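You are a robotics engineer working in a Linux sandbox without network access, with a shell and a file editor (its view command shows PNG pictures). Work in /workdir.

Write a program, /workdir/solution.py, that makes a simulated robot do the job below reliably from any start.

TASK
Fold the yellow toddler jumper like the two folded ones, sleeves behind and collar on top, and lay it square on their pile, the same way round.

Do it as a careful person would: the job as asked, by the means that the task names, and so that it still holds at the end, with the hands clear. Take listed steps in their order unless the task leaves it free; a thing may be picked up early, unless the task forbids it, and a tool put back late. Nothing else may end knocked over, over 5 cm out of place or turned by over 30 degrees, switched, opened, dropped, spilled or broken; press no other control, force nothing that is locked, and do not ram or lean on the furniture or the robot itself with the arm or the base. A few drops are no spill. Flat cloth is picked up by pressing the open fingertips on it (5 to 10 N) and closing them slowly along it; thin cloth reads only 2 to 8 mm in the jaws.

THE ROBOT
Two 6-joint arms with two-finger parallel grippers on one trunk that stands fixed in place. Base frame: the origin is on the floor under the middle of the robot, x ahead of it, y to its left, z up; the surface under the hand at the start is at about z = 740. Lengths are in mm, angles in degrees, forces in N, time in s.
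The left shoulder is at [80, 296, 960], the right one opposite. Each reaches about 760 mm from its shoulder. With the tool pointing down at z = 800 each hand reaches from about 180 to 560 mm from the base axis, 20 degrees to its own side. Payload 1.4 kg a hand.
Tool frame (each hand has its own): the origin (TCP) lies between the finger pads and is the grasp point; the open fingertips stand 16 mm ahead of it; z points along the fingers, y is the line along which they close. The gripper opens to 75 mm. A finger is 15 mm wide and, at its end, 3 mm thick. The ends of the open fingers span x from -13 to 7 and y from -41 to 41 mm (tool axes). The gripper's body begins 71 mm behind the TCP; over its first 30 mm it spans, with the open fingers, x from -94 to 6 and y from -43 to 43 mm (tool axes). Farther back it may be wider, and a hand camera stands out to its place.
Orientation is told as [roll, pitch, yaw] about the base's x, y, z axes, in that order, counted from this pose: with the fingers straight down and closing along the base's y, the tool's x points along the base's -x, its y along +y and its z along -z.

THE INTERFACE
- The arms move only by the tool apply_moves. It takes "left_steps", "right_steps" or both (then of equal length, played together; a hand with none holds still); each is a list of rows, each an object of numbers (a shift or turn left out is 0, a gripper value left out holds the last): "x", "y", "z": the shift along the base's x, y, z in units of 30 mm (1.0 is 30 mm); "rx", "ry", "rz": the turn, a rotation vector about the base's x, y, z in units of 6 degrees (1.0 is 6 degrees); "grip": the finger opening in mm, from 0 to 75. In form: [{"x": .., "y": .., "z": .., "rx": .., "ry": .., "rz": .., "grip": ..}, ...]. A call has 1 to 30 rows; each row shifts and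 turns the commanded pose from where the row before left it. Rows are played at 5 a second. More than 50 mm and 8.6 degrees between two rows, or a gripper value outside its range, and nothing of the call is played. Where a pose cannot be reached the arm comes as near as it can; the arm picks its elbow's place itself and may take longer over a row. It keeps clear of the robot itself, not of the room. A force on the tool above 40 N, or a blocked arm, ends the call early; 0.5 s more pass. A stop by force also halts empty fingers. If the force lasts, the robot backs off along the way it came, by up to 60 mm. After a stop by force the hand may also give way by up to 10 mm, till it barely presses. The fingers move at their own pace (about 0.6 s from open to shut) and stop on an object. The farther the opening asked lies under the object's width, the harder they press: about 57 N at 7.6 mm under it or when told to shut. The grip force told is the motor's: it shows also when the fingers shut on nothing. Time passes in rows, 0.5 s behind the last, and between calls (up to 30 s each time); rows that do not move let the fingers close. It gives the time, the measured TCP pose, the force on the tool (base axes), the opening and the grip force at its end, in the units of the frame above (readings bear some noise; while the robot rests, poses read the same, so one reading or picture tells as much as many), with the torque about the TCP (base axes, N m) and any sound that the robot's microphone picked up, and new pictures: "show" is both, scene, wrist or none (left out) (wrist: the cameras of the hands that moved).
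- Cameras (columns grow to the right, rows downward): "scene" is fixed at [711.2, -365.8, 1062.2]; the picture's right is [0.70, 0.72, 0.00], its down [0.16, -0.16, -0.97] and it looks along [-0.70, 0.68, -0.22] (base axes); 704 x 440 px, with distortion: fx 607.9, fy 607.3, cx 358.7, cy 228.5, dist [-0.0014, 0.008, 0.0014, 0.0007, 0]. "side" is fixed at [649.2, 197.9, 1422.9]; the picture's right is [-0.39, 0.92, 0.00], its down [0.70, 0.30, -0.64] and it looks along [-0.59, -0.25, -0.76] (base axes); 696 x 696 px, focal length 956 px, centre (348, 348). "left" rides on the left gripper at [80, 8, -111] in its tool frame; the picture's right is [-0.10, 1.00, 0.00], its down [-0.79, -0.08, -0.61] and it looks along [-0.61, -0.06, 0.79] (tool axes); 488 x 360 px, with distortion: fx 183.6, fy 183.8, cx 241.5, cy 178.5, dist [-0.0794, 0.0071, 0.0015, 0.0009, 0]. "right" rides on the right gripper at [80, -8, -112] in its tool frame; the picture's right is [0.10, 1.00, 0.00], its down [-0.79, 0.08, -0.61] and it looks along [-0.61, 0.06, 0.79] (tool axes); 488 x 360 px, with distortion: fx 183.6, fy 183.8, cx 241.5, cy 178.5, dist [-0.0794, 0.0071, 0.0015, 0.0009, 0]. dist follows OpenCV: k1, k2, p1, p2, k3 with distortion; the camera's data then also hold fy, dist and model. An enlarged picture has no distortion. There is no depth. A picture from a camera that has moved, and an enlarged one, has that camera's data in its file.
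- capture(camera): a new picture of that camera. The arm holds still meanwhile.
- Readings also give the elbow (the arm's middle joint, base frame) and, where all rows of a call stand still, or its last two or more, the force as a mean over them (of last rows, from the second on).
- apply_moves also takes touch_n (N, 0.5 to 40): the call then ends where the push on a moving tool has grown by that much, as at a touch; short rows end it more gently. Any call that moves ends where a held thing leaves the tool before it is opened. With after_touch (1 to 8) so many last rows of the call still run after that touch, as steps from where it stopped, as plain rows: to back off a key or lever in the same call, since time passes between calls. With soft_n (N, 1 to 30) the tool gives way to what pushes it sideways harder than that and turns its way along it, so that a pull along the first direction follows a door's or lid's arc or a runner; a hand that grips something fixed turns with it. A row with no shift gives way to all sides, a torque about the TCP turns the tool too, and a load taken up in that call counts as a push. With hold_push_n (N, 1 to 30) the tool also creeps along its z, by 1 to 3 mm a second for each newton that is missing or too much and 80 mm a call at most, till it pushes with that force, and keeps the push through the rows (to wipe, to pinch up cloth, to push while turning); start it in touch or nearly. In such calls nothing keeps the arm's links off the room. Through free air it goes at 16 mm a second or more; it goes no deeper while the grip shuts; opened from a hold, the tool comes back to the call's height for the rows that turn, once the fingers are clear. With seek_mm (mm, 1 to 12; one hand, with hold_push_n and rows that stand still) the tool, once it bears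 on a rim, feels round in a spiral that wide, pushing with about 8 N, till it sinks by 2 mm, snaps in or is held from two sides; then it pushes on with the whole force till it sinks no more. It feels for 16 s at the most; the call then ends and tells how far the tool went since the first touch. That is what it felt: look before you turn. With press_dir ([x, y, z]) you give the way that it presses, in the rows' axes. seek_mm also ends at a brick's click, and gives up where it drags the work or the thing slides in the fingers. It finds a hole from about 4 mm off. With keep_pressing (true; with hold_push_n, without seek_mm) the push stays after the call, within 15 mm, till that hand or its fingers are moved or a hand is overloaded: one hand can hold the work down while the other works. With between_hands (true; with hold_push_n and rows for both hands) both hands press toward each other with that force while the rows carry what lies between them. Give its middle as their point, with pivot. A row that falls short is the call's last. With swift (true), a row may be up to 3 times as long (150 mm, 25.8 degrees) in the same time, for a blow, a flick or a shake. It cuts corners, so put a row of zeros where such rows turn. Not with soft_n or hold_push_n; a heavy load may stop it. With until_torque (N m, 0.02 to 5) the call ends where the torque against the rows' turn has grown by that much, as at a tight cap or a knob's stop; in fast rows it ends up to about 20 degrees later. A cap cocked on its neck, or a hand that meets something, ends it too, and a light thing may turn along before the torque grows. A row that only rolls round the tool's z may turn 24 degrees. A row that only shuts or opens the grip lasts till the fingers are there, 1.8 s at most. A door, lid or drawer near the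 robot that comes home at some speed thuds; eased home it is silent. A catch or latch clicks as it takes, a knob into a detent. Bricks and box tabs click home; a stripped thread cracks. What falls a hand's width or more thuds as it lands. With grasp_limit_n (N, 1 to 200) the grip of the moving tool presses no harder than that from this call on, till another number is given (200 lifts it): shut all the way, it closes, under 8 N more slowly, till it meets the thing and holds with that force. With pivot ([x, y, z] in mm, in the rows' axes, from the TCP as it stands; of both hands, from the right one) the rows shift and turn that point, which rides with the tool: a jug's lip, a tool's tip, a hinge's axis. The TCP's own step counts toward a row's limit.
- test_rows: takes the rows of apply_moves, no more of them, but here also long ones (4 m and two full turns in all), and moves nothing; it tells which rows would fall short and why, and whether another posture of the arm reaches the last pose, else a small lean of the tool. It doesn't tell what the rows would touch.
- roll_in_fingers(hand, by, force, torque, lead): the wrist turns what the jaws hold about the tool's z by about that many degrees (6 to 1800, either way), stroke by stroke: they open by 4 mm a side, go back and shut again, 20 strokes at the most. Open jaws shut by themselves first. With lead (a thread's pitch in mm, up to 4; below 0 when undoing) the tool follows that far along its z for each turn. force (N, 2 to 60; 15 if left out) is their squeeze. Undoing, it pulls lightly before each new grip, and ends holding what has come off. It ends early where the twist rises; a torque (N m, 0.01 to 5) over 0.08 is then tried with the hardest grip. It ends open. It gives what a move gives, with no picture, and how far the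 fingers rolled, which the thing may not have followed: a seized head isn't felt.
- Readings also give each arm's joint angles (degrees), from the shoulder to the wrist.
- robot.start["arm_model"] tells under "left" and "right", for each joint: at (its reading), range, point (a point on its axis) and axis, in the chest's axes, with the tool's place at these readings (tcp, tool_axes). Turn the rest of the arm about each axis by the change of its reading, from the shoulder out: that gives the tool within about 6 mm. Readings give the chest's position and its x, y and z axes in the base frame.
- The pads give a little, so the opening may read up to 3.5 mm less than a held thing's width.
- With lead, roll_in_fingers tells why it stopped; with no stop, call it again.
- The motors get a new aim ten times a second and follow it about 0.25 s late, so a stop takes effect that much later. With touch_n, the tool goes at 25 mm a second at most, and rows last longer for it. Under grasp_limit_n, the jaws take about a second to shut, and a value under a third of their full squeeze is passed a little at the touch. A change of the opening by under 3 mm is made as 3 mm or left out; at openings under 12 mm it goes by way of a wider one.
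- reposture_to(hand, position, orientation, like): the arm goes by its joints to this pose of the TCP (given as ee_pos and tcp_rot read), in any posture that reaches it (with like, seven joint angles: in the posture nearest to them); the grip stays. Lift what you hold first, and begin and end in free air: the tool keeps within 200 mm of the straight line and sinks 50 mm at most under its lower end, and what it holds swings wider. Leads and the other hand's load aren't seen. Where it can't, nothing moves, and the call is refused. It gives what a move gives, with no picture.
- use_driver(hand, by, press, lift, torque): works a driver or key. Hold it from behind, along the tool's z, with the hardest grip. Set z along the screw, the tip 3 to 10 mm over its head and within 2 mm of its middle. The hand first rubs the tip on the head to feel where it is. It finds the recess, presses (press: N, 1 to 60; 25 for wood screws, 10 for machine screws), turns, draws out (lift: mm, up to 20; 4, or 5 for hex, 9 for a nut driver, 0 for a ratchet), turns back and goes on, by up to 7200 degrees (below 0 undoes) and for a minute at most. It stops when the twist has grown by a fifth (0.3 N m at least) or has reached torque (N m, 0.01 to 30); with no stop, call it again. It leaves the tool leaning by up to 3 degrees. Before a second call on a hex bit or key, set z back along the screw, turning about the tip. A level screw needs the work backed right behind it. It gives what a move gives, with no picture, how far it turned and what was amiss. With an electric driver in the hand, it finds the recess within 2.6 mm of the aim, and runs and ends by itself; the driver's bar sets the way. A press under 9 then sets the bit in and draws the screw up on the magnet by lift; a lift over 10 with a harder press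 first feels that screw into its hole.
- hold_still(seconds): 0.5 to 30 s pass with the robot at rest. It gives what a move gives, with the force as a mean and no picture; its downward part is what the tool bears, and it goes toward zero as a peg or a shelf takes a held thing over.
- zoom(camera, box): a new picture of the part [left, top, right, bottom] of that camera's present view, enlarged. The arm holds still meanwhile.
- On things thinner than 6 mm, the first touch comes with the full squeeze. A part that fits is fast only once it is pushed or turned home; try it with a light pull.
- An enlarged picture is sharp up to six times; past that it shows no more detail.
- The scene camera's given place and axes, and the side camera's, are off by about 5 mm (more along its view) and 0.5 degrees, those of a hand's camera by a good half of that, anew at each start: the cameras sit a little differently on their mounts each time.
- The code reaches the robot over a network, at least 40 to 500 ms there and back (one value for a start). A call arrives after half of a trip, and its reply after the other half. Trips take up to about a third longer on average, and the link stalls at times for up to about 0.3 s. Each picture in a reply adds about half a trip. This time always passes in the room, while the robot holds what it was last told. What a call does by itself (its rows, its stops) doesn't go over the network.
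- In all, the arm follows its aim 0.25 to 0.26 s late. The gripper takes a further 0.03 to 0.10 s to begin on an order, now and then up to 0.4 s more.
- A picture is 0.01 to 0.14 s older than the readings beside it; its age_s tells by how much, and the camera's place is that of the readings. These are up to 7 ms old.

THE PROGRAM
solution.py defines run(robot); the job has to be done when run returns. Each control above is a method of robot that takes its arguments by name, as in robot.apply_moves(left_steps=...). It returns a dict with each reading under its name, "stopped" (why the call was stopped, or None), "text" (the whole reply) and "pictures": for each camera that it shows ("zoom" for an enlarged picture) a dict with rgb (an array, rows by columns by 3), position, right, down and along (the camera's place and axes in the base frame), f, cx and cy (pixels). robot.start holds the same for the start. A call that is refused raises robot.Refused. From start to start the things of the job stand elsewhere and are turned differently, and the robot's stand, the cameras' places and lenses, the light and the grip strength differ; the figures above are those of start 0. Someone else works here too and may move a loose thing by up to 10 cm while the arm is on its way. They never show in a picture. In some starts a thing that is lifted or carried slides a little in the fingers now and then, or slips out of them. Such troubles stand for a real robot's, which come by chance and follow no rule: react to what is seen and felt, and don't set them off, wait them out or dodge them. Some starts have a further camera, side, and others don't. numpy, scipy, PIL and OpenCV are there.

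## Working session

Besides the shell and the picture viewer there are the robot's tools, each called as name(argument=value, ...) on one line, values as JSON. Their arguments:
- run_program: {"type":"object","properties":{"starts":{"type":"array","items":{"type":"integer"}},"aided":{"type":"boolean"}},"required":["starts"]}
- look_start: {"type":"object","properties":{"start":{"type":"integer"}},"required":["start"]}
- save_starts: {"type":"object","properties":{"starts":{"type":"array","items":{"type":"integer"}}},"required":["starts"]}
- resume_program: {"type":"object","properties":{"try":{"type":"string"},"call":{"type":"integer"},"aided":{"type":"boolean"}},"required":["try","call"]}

Start 0 reads:
clock: 0.0
left_ee_pos: [318.0, 234.2, 997.3]
left_tcp_rot: [0.2, 0.2, 0.0]
left_ft_force: [0.1, -0.1, -0.8]
left_wrist_torque: [0.0, -0.01, -0.03]
left_grip_width: 75.0
left_grasp_force: 0.1
left_joint angles: [12.4, 8.3, 0.0, 91.8, 80.1, 90.2, 12.4]
left_elbow: [117.1, 287.1, 1220.9]
right_ee_pos: [325.2, -79.3, 951.0]
right_tcp_rot: [-0.2, -0.2, 0.1]
right_ft_force: [0.8, 0.0, 0.4]
right_wrist_torque: [-0.02, 0.04, 0.0]
right_grip_width: 75.0
right_grasp_force: 0.1
right_joint angles: [35.7, 24.1, 0.0, 81.8, 74.1, 90.3, 35.5]
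right_elbow: [164.0, -225.0, 1201.0]
chest position: [0.0, 0.3, 960.0]
chest axes: [[1.0, -0.0004, 0.0], [0.0004, 1.0, 0.0], [0.0, 0.0, 1.0]]
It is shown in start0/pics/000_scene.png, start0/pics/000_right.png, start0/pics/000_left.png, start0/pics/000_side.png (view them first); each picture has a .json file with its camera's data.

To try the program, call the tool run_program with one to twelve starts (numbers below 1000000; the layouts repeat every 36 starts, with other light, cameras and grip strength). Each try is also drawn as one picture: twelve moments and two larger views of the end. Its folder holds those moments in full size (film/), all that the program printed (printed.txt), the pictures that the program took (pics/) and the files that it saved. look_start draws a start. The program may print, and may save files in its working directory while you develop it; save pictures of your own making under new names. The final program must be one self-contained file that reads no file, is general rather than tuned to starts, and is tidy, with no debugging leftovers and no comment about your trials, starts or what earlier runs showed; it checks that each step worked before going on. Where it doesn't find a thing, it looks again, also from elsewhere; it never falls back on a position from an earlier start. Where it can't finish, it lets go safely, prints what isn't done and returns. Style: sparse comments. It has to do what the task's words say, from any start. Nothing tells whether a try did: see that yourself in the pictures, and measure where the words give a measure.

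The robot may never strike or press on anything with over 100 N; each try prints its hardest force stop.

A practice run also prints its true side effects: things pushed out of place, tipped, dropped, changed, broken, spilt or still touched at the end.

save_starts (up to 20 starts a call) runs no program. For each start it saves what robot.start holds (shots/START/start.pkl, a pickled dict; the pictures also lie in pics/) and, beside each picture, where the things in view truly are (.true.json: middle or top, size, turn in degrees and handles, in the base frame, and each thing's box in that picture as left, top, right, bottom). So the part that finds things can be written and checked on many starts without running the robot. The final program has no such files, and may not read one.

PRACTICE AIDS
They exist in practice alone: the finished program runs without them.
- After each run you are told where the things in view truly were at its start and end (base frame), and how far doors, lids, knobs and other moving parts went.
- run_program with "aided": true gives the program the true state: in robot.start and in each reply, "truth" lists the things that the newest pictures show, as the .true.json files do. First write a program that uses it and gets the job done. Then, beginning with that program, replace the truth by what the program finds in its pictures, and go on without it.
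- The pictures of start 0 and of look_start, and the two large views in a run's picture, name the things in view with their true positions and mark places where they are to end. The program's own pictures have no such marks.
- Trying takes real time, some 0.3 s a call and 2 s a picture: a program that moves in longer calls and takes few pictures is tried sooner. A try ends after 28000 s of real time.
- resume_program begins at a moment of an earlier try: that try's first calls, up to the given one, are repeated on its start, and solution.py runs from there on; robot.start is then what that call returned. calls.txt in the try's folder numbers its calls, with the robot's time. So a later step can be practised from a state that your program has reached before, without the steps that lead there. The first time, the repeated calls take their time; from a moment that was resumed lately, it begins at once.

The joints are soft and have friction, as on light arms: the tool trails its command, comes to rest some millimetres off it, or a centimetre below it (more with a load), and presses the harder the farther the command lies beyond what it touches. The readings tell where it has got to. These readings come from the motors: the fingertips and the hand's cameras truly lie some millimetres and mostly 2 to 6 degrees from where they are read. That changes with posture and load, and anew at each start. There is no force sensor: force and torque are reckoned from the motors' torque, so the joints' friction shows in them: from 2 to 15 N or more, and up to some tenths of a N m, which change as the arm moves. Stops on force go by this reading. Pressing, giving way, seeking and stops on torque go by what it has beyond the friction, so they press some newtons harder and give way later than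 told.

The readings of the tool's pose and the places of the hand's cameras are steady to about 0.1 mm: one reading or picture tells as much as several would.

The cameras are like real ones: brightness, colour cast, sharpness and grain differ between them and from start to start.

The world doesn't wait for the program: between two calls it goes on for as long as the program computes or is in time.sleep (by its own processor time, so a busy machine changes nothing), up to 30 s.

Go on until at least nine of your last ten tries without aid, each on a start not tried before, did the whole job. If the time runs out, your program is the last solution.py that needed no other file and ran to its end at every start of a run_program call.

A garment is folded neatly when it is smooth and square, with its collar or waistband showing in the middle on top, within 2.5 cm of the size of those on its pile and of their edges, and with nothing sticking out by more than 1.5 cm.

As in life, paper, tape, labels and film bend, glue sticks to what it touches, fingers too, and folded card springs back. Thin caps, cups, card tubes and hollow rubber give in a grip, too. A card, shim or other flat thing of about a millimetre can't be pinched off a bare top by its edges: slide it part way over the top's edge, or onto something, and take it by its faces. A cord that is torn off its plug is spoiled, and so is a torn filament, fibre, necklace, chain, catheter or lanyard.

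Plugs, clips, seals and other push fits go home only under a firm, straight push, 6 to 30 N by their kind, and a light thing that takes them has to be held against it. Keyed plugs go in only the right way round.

```bash
cd /workdir; ls -laR . | head -50; cat start0/pics/*.json; nproc; python3 -c "import cv2, scipy, numpy; print(cv2.__version__, scipy.__version__, numpy.__version__)"
```

```text
.:
total 16
drwxr-xr-x  4 agent agent 4096 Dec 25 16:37 .
drwxr-xr-x 22 root  root  4096 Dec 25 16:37 ..
drwxr-xr-x  2 agent agent 4096 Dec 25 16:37 pics
drwxr-xr-x  3 agent agent 4096 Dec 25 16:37 start0

./pics:
total 8
drwxr-xr-x 2 agent agent 4096 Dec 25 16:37 .
drwxr-xr-x 4 agent agent 4096 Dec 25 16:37 ..

./start0:
total 12
drwxr-xr-x 3 agent agent 4096 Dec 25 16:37 .
drwxr-xr-x 4 agent agent 4096 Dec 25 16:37 ..
drwxr-xr-x 2 agent agent 4096 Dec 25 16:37 pics

./start0/pics:
total 1412
drwxr-xr-x 2 agent agent   4096 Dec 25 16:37 .
drwxr-xr-x 3 agent agent   4096 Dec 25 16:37 ..
-rw-r--r-- 1 agent agent    274 Jan  1  1970 000_left.json
-rw-r--r-- 1 agent agent 247210 Jan  1  1970 000_left.png
-rw-r--r-- 1 agent agent    274 Jan  1  1970 000_right.json
-rw-r--r-- 1 agent agent 177779 Jan  1  1970 000_right.png
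-rw-r--r-- 1 agent agent    269 Jan  1  1970 000_scene.json
-rw-r--r-- 1 agent agent 400404 Jan  1  1970 000_scene.png
-rw-r--r-- 1 agent agent    196 Jan  1  1970 000_side.json
-rw-r--r-- 1 agent agent 588783 Jan  1  1970 000_side.png
{"position": [238.1, 241.5, 1108.4], "right": [0.0994, 0.995, 0.0027], "down": [0.7891, -0.0804, 0.6089], "along": [0.6061, -0.0584, -0.7933], "f": 183.6, "cx": 241.5, "cy": 178.5, "fy": 183.8, "dist": [-0.0794, 0.0071, 0.0015, 0.0009, 0], "model": "radial", "age_s": 0.104}{"position": [244.5, -86.4, 1062.2], "right": [-0.0985, 0.9951, -0.0054], "down": [0.7854, 0.0811, 0.6137], "along": [0.6112, 0.0563, -0.7895], "f": 183.6, "cx": 241.5, "cy": 178.5, "fy": 183.8, "dist": [-0.0794, 0.0071, 0.0015, 0.0009, 0], "model": "radial", "age_s": 0.13}{"position": [711.2, -365.8, 1062.2], "right": [0.697, 0.7171, 0.0], "down": [0.16, -0.1555, -0.9748], "along": [-0.699, 0.6795, -0.2231], "f": 607.9, "cx": 358.7, "cy": 228.5, "fy": 607.3, "dist": [-0.0014, 0.008, 0.0014, 0.0007, 0], "model": "radial", "age_s": 0.113}{"position": [649.2, 197.9, 1422.9], "right": [-0.3946, 0.9188, 0.0], "down": [0.7028, 0.3018, -0.6442], "along": [-0.5919, -0.2542, -0.7648], "f": 956.1, "cx": 348.0, "cy": 348.0, "age_s": 0.129}2
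4.12.0 1.16.1 2.3.5
```

View /workdir/start0/pics/000_scene.png

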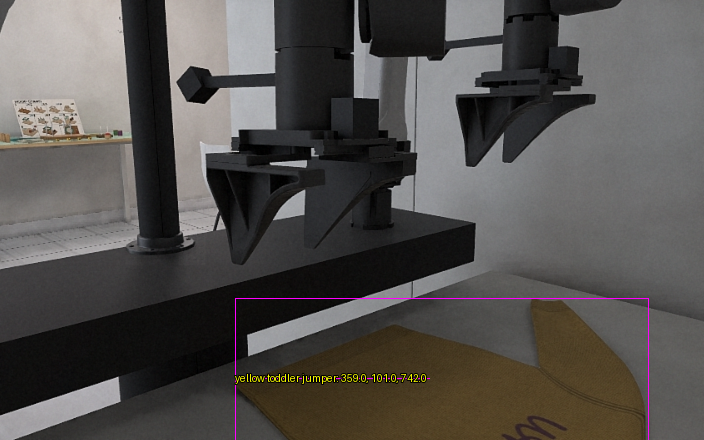

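View /workdir/start0/pics/000_side.png

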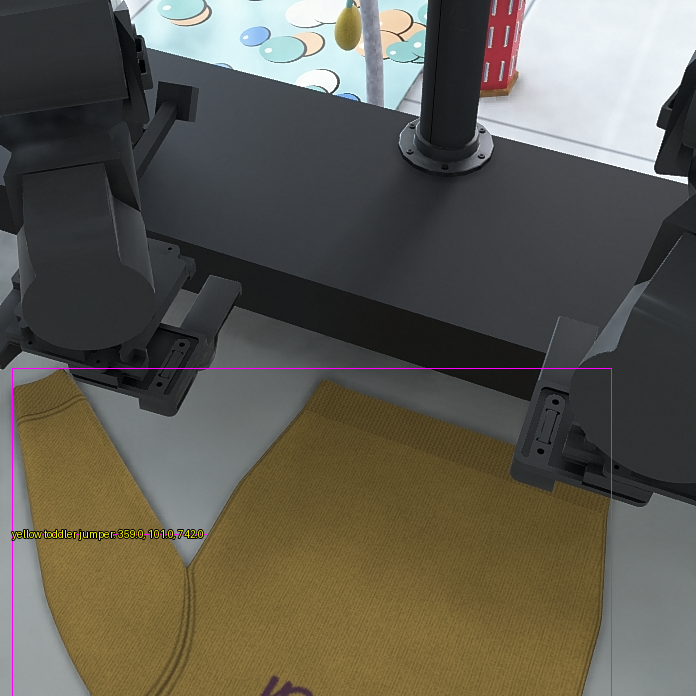

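View /workdir/start0/pics/000_left.png

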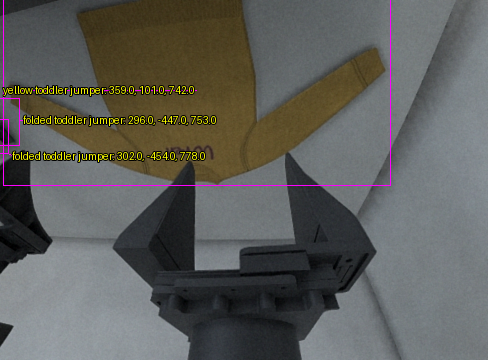

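View /workdir/start0/pics/000_right.png

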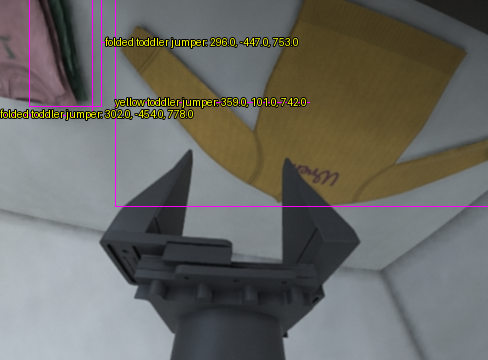

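save_starts(starts=[0,1,2,3,4,5,6,7,8,9,10,11,12,13,14,15,16,17])

```text
shots/0: start.pkl, pics/000_scene.true.json, pics/000_right.true.json, pics/000_left.true.json, pics/000_side.true.json
shots/1: start.pkl, pics/000_scene.true.json, pics/000_right.true.json, pics/000_left.true.json, pics/000_side.true.json
shots/2: start.pkl, pics/000_scene.true.json, pics/000_right.true.json, pics/000_left.true.json, pics/000_side.true.json
shots/3: start.pkl, pics/000_scene.true.json, pics/000_right.true.json, pics/000_left.true.json, pics/000_side.true.json
shots/4: start.pkl, pics/000_scene.true.json, pics/000_right.true.json, pics/000_left.true.json, pics/000_side.true.json
shots/5: start.pkl, pics/000_scene.true.json, pics/000_right.true.json, pics/000_left.true.json, pics/000_side.true.json
shots/6: start.pkl, pics/000_scene.true.json, pics/000_right.true.json, pics/000_left.true.json, pics/000_side.true.json
shots/7: start.pkl, pics/000_scene.true.json, pics/000_right.true.json, pics/000_left.true.json, pics/000_side.true.json
shots/8: start.pkl, pics/000_scene.true.json, pics/000_right.true.json, pics/000_left.true.json, pics/000_side.true.json
shots/9: start.pkl, pics/000_scene.true.json, pics/000_right.true.json, pics/000_left.true.json, pics/000_side.true.json
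shots/10: start.pkl, pics/000_scene.true.json, pics/000_right.true.json, pics/000_left.true.json, pics/000_side.true.json
shots/11: start.pkl, pics/000_scene.true.json, pics/000_right.true.json, pics/000_left.true.json, pics/000_side.true.json
shots/12: start.pkl, pics/000_scene.true.json, pics/000_right.true.json, pics/000_left.true.json, pics/000_side.true.json
shots/13: start.pkl, pics/000_scene.true.json, pics/000_right.true.json, pics/000_left.true.json, pics/000_side.true.json
shots/14: start.pkl, pics/000_scene.true.json, pics/000_right.true.json, pics/000_left.true.json, pics/000_side.true.json
shots/15: start.pkl, pics/000_scene.true.json, pics/000_right.true.json, pics/000_left.true.json, pics/000_side.true.json
shots/16: start.pkl, pics/000_scene.true.json, pics/000_right.true.json, pics/000_left.true.json, pics/000_side.true.json
shots/17: start.pkl, pics/000_scene.true.json, pics/000_right.true.json, pics/000_left.true.json, pics/000_side.true.json
```

look_start(start=1)

```text
clock: 0.0
left_ee_pos: [265.4, 60.7, 997.1]
left_tcp_rot: [-0.2, 0.1, -0.3]
left_ft_force: [0.6, -0.2, -0.2]
left_wrist_torque: [-0.03, 0.04, 0.0]
left_grip_width: 75.1
left_grasp_force: 0.0
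left_joint angles: [43.7, 16.4, 0.0, 81.9, 81.6, 89.7, 43.5]
left_elbow: [128.1, 235.0, 1213.1]
right_ee_pos: [329.4, -214.5, 953.3]
right_tcp_rot: [0.1, 0.6, 0.0]
right_ft_force: [-0.1, 0.6, 0.6]
right_wrist_torque: [0.03, 0.01, 0.0]
right_grip_width: 75.1
right_grasp_force: 0.0
right_joint angles: [15.2, 12.4, 0.0, 97.0, 71.2, 89.8, 15.2]
right_elbow: [134.2, -280.0, 1218.0]
chest position: [0.0, 0.0, 960.0]
chest axes: [[1.0, -0.0004, 0.0], [0.0004, 1.0, 0.0], [0.0, 0.0, 1.0]]
pictures: runs/002_start1/pics/000_scene.png, runs/002_start1/pics/000_right.png, runs/002_start1/pics/000_left.png, runs/002_start1/pics/000_side.png
```

save_starts(starts=[18,19,20,21,22,23,24,25,26,27,28,29,30,31,32,33,34,35])

```text
shots/18: start.pkl, pics/000_scene.true.json, pics/000_right.true.json, pics/000_left.true.json, pics/000_side.true.json
shots/19: start.pkl, pics/000_scene.true.json, pics/000_right.true.json, pics/000_left.true.json, pics/000_side.true.json
shots/20: start.pkl, pics/000_scene.true.json, pics/000_right.true.json, pics/000_left.true.json, pics/000_side.true.json
shots/21: start.pkl, pics/000_scene.true.json, pics/000_right.true.json, pics/000_left.true.json, pics/000_side.true.json
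shots/22: start.pkl, pics/000_scene.true.json, pics/000_right.true.json, pics/000_left.true.json, pics/000_side.true.json
shots/23: start.pkl, pics/000_scene.true.json, pics/000_right.true.json, pics/000_left.true.json, pics/000_side.true.json
shots/24: start.pkl, pics/000_scene.true.json, pics/000_right.true.json, pics/000_left.true.json, pics/000_side.true.json
shots/25: start.pkl, pics/000_scene.true.json, pics/000_right.true.json, pics/000_left.true.json, pics/000_side.true.json
shots/26: start.pkl, pics/000_scene.true.json, pics/000_right.true.json, pics/000_left.true.json, pics/000_side.true.json
shots/27: start.pkl, pics/000_scene.true.json, pics/000_right.true.json, pics/000_left.true.json, pics/000_side.true.json
shots/28: start.pkl, pics/000_scene.true.json, pics/000_right.true.json, pics/000_left.true.json, pics/000_side.true.json
shots/29: start.pkl, pics/000_scene.true.json, pics/000_right.true.json, pics/000_left.true.json, pics/000_side.true.json
shots/30: start.pkl, pics/000_scene.true.json, pics/000_right.true.json, pics/000_left.true.json, pics/000_side.true.json
shots/31: start.pkl, pics/000_scene.true.json, pics/000_right.true.json, pics/000_left.true.json, pics/000_side.true.json
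shots/32: start.pkl, pics/000_scene.true.json, pics/000_right.true.json, pics/000_left.true.json, pics/000_side.true.json
shots/33: start.pkl, pics/000_scene.true.json, pics/000_right.true.json, pics/000_left.true.json, pics/000_side.true.json
shots/34: start.pkl, pics/000_scene.true.json, pics/000_right.true.json, pics/000_left.true.json, pics/000_side.true.json
shots/35: start.pkl, pics/000_scene.true.json, pics/000_right.true.json, pics/000_left.true.json, pics/000_side.true.json
```

```bash
cd /workdir; cat shots/0/pics/000_right.true.json; echo; python3 -c "
import pickle
s=pickle.load(open('shots/0/start.pkl','rb'))
for k,v in s.items():
    if k=='pictures':
        for c,p in v.items(): print(c,{a:(b if a!='rgb' else b.shape) for a,b in p.items()})
    else: print(k,repr(v))
"
```

```text
{"time_s": 0.0, "things": [{"name": "yellow toddler jumper", "centre": [359.0, 101.0, 742.0], "corners": [[257.0, -253.0, 742.0], [443.0, -146.0, 741.0], [444.0, 347.0, 741.0], [259.0, 455.0, 742.0]], "top_z": 750.0, "own_corners": [[259.0, 454.0, 746.0], [257.0, -252.0, 746.0], [500.0, -64.0, 741.0], [501.0, 265.0, 741.0]], "lies_open": 1.0, "neck": [542.0, 100.0, 742.0], "box": [115, -6, 505, 206]}, {"name": "folded toddler jumper", "centre": [302.0, -454.0, 778.0], "size": [184.0, 183.0, 26.0], "yaw": -89.0, "tilt": 0, "foot_top_z": [766.0, 791.0], "box": [-16, -16, 92, 115]}, {"name": "folded toddler jumper", "centre": [296.0, -447.0, 753.0], "size": [184.0, 183.0, 26.0], "yaw": -91.0, "tilt": 0, "foot_top_z": [739.0, 767.0], "box": [29, -18, 101, 106]}]}
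stopped None
text 'clock: 0.0\nleft_ee_pos: [318.0, 234.2, 997.3]\nleft_tcp_rot: [0.2, 0.2, 0.0]\nleft_ft_force: [0.1, -0.1, -0.8]\nleft_wrist_torque: [0.0, -0.01, -0.03]\nleft_grip_width: 75.0\nleft_grasp_force: 0.1\nleft_joint angles: [12.4, 8.3, 0.0, 91.8, 80.1, 90.2, 12.4]\nleft_elbow: [117.1, 287.1, 1220.9]\nright_ee_pos: [325.2, -79.3, 951.0]\nright_tcp_rot: [-0.2, -0.2, 0.1]\nright_ft_force: [0.8, 0.0, 0.4]\nright_wrist_torque: [-0.02, 0.04, 0.0]\nright_grip_width: 75.0\nright_grasp_force: 0.1\nright_joint angles: [35.7, 24.1, 0.0, 81.8, 74.1, 90.3, 35.5]\nright_elbow: [164.0, -225.0, 1201.0]\nchest position: [0.0, 0.3, 960.0]\nchest axes: [[1.0, -0.0004, 0.0], [0.0004, 1.0, 0.0], [0.0, 0.0, 1.0]]'
clock 0.0
left_ee_pos [318.0, 234.2, 997.3]
left_tcp_rot [0.2, 0.2, 0.0]
left_ft_force [0.1, -0.1, -0.8]
left_wrist_torque [0.0, -0.01, -0.03]
left_grip_width 75.0
left_grasp_force 0.1
left_joint angles [12.4, 8.3, 0.0, 91.8, 80.1, 90.2, 12.4]
left_elbow [117.1, 287.1, 1220.9]
right_ee_pos [325.2, -79.3, 951.0]
right_tcp_rot [-0.2, -0.2, 0.1]
right_ft_force [0.8, 0.0, 0.4]
right_wrist_torque [-0.02, 0.04, 0.0]
right_grip_width 75.0
right_grasp_force 0.1
right_joint angles [35.7, 24.1, 0.0, 81.8, 74.1, 90.3, 35.5]
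right_elbow [164.0, -225.0, 1201.0]
chest position [0.0, 0.3, 960.0]
chest axes [[1.0, -0.0004, 0.0], [0.0004, 1.0, 0.0], [0.0, 0.0, 1.0]]
scene {'position': array([ 711.2, -365.8, 1062.2]), 'right': array([0.697 , 0.7171, 0.    ]), 'down': array([ 0.16  , -0.1555, -0.9748]), 'along': array([-0.699 ,  0.6795, -0.2231]), 'f': 607.9, 'cx': 358.7, 'cy': 228.5, 'fy': 607.3, 'dist': array([-0.0014,  0.008 ,  0.0014,  0.0007,  0.    ]), 'model': 'radial', 'age_s': 0.113, 'rgb': (440, 704, 3)}
right {'position': array([ 244.5,  -86.4, 1062.2]), 'right': array([-0.0985,  0.9951, -0.0054]), 'down': array([0.7854, 0.0811, 0.6137]), 'along': array([ 0.6112,  0.0563, -0.7895]), 'f': 183.6, 'cx': 241.5, 'cy': 178.5, 'fy': 183.8, 'dist': array([-0.0794,  0.0071,  0.0015,  0.0009,  0.    ]), 'model': 'radial', 'age_s': 0.13, 'rgb': (360, 488, 3)}
left {'position': array([ 238.1,  241.5, 1108.4]), 'right': array([0.0994, 0.995 , 0.0027]), 'down': array([ 0.7891, -0.0804,  0.6089]), 'along': array([ 0.6061, -0.0584, -0.7933]), 'f': 183.6, 'cx': 241.5, 'cy': 178.5, 'fy': 183.8, 'dist': array([-0.0794,  0.0071,  0.0015,  0.0009,  0.    ]), 'model': 'radial', 'age_s': 0.104, 'rgb': (360, 488, 3)}
side {'position': array([ 649.2,  197.9, 1422.9]), 'right': array([-0.3946,  0.9188,  0.    ]), 'down': array([ 0.7028,  0.3018, -0.6442]), 'along': array([-0.5919, -0.2542, -0.7648]), 'f': 956.1, 'cx': 348.0, 'cy': 348.0, 'age_s': 0.129, 'rgb': (696, 696, 3)}
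arm_model {'left': {'at': [12.38, 8.33, 0.0, 91.77, 80.12, 90.19, 12.35], 'range': [[-148.0, 173.0], [-88.0, 118.0], [0.0, 0.0], [2.0, 175.0], [-88.0, 88.0], [2.0, 178.0], [-118.0, 118.0]], 'point': [[60.0, 300.0, -40.9], [79.5, 295.7, 0.0], [79.5, 295.7, 0.0], [116.9, 287.5, 261.2], [362.7, 233.5, 277.3], [401.1, 225.2, 203.2], [362.4, 233.8, 168.0]], 'axis': [[0.0, 0.0, -1.0], [0.2144, 0.9768, 0.0], [0.0, 0.0, 0.0], [0.2144, 0.9768, 0.0], [0.2144, 0.9768, 0.0], [0.9767, -0.2144, -0.0038], [0.003, -0.004, 1.0]], 'slides': [False, False, False, False, False, False, False], 'tcp': [318.0, 234.3, 37.2], 'tool_axes': [[-1.0, 0.0005, 0.003], [0.0005, 1.0, 0.004], [-0.003, 0.004, -1.0]]}, 'right': {'at': [35.68, 24.11, 0.0, 81.82, 74.06, 90.3, 35.55], 'range': [[-148.0, 173.0], [-88.0, 118.0], [0.0, 0.0], [2.0, 175.0], [-88.0, 88.0], [2.0, 178.0], [-118.0, 118.0]], 'point': [[60.0, -300.0, -40.9], [76.2, -288.3, 0.0], [76.2, -288.3, 0.0], [163.8, -225.4, 241.0], [368.6, -78.4, 231.4], [400.7, -55.4, 157.5], [368.7, -78.6, 122.1]], 'axis': [[0.0, 0.0, 1.0], [-0.5832, 0.8123, 0.0], [0.0, 0.0, 0.0], [-0.5832, 0.8123, 0.0], [-0.5832, 0.8123, 0.0], [-0.8123, -0.5832, -0.0002], [0.0033, -0.0042, -1.0]], 'slides': [False, False, False, False, False, False, False], 'tcp': [325.1, -79.2, -9.0], 'tool_axes': [[-1.0, -0.0023, -0.0032], [-0.0022, 1.0, -0.0042], [0.0033, -0.0042, -1.0]]}}
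```

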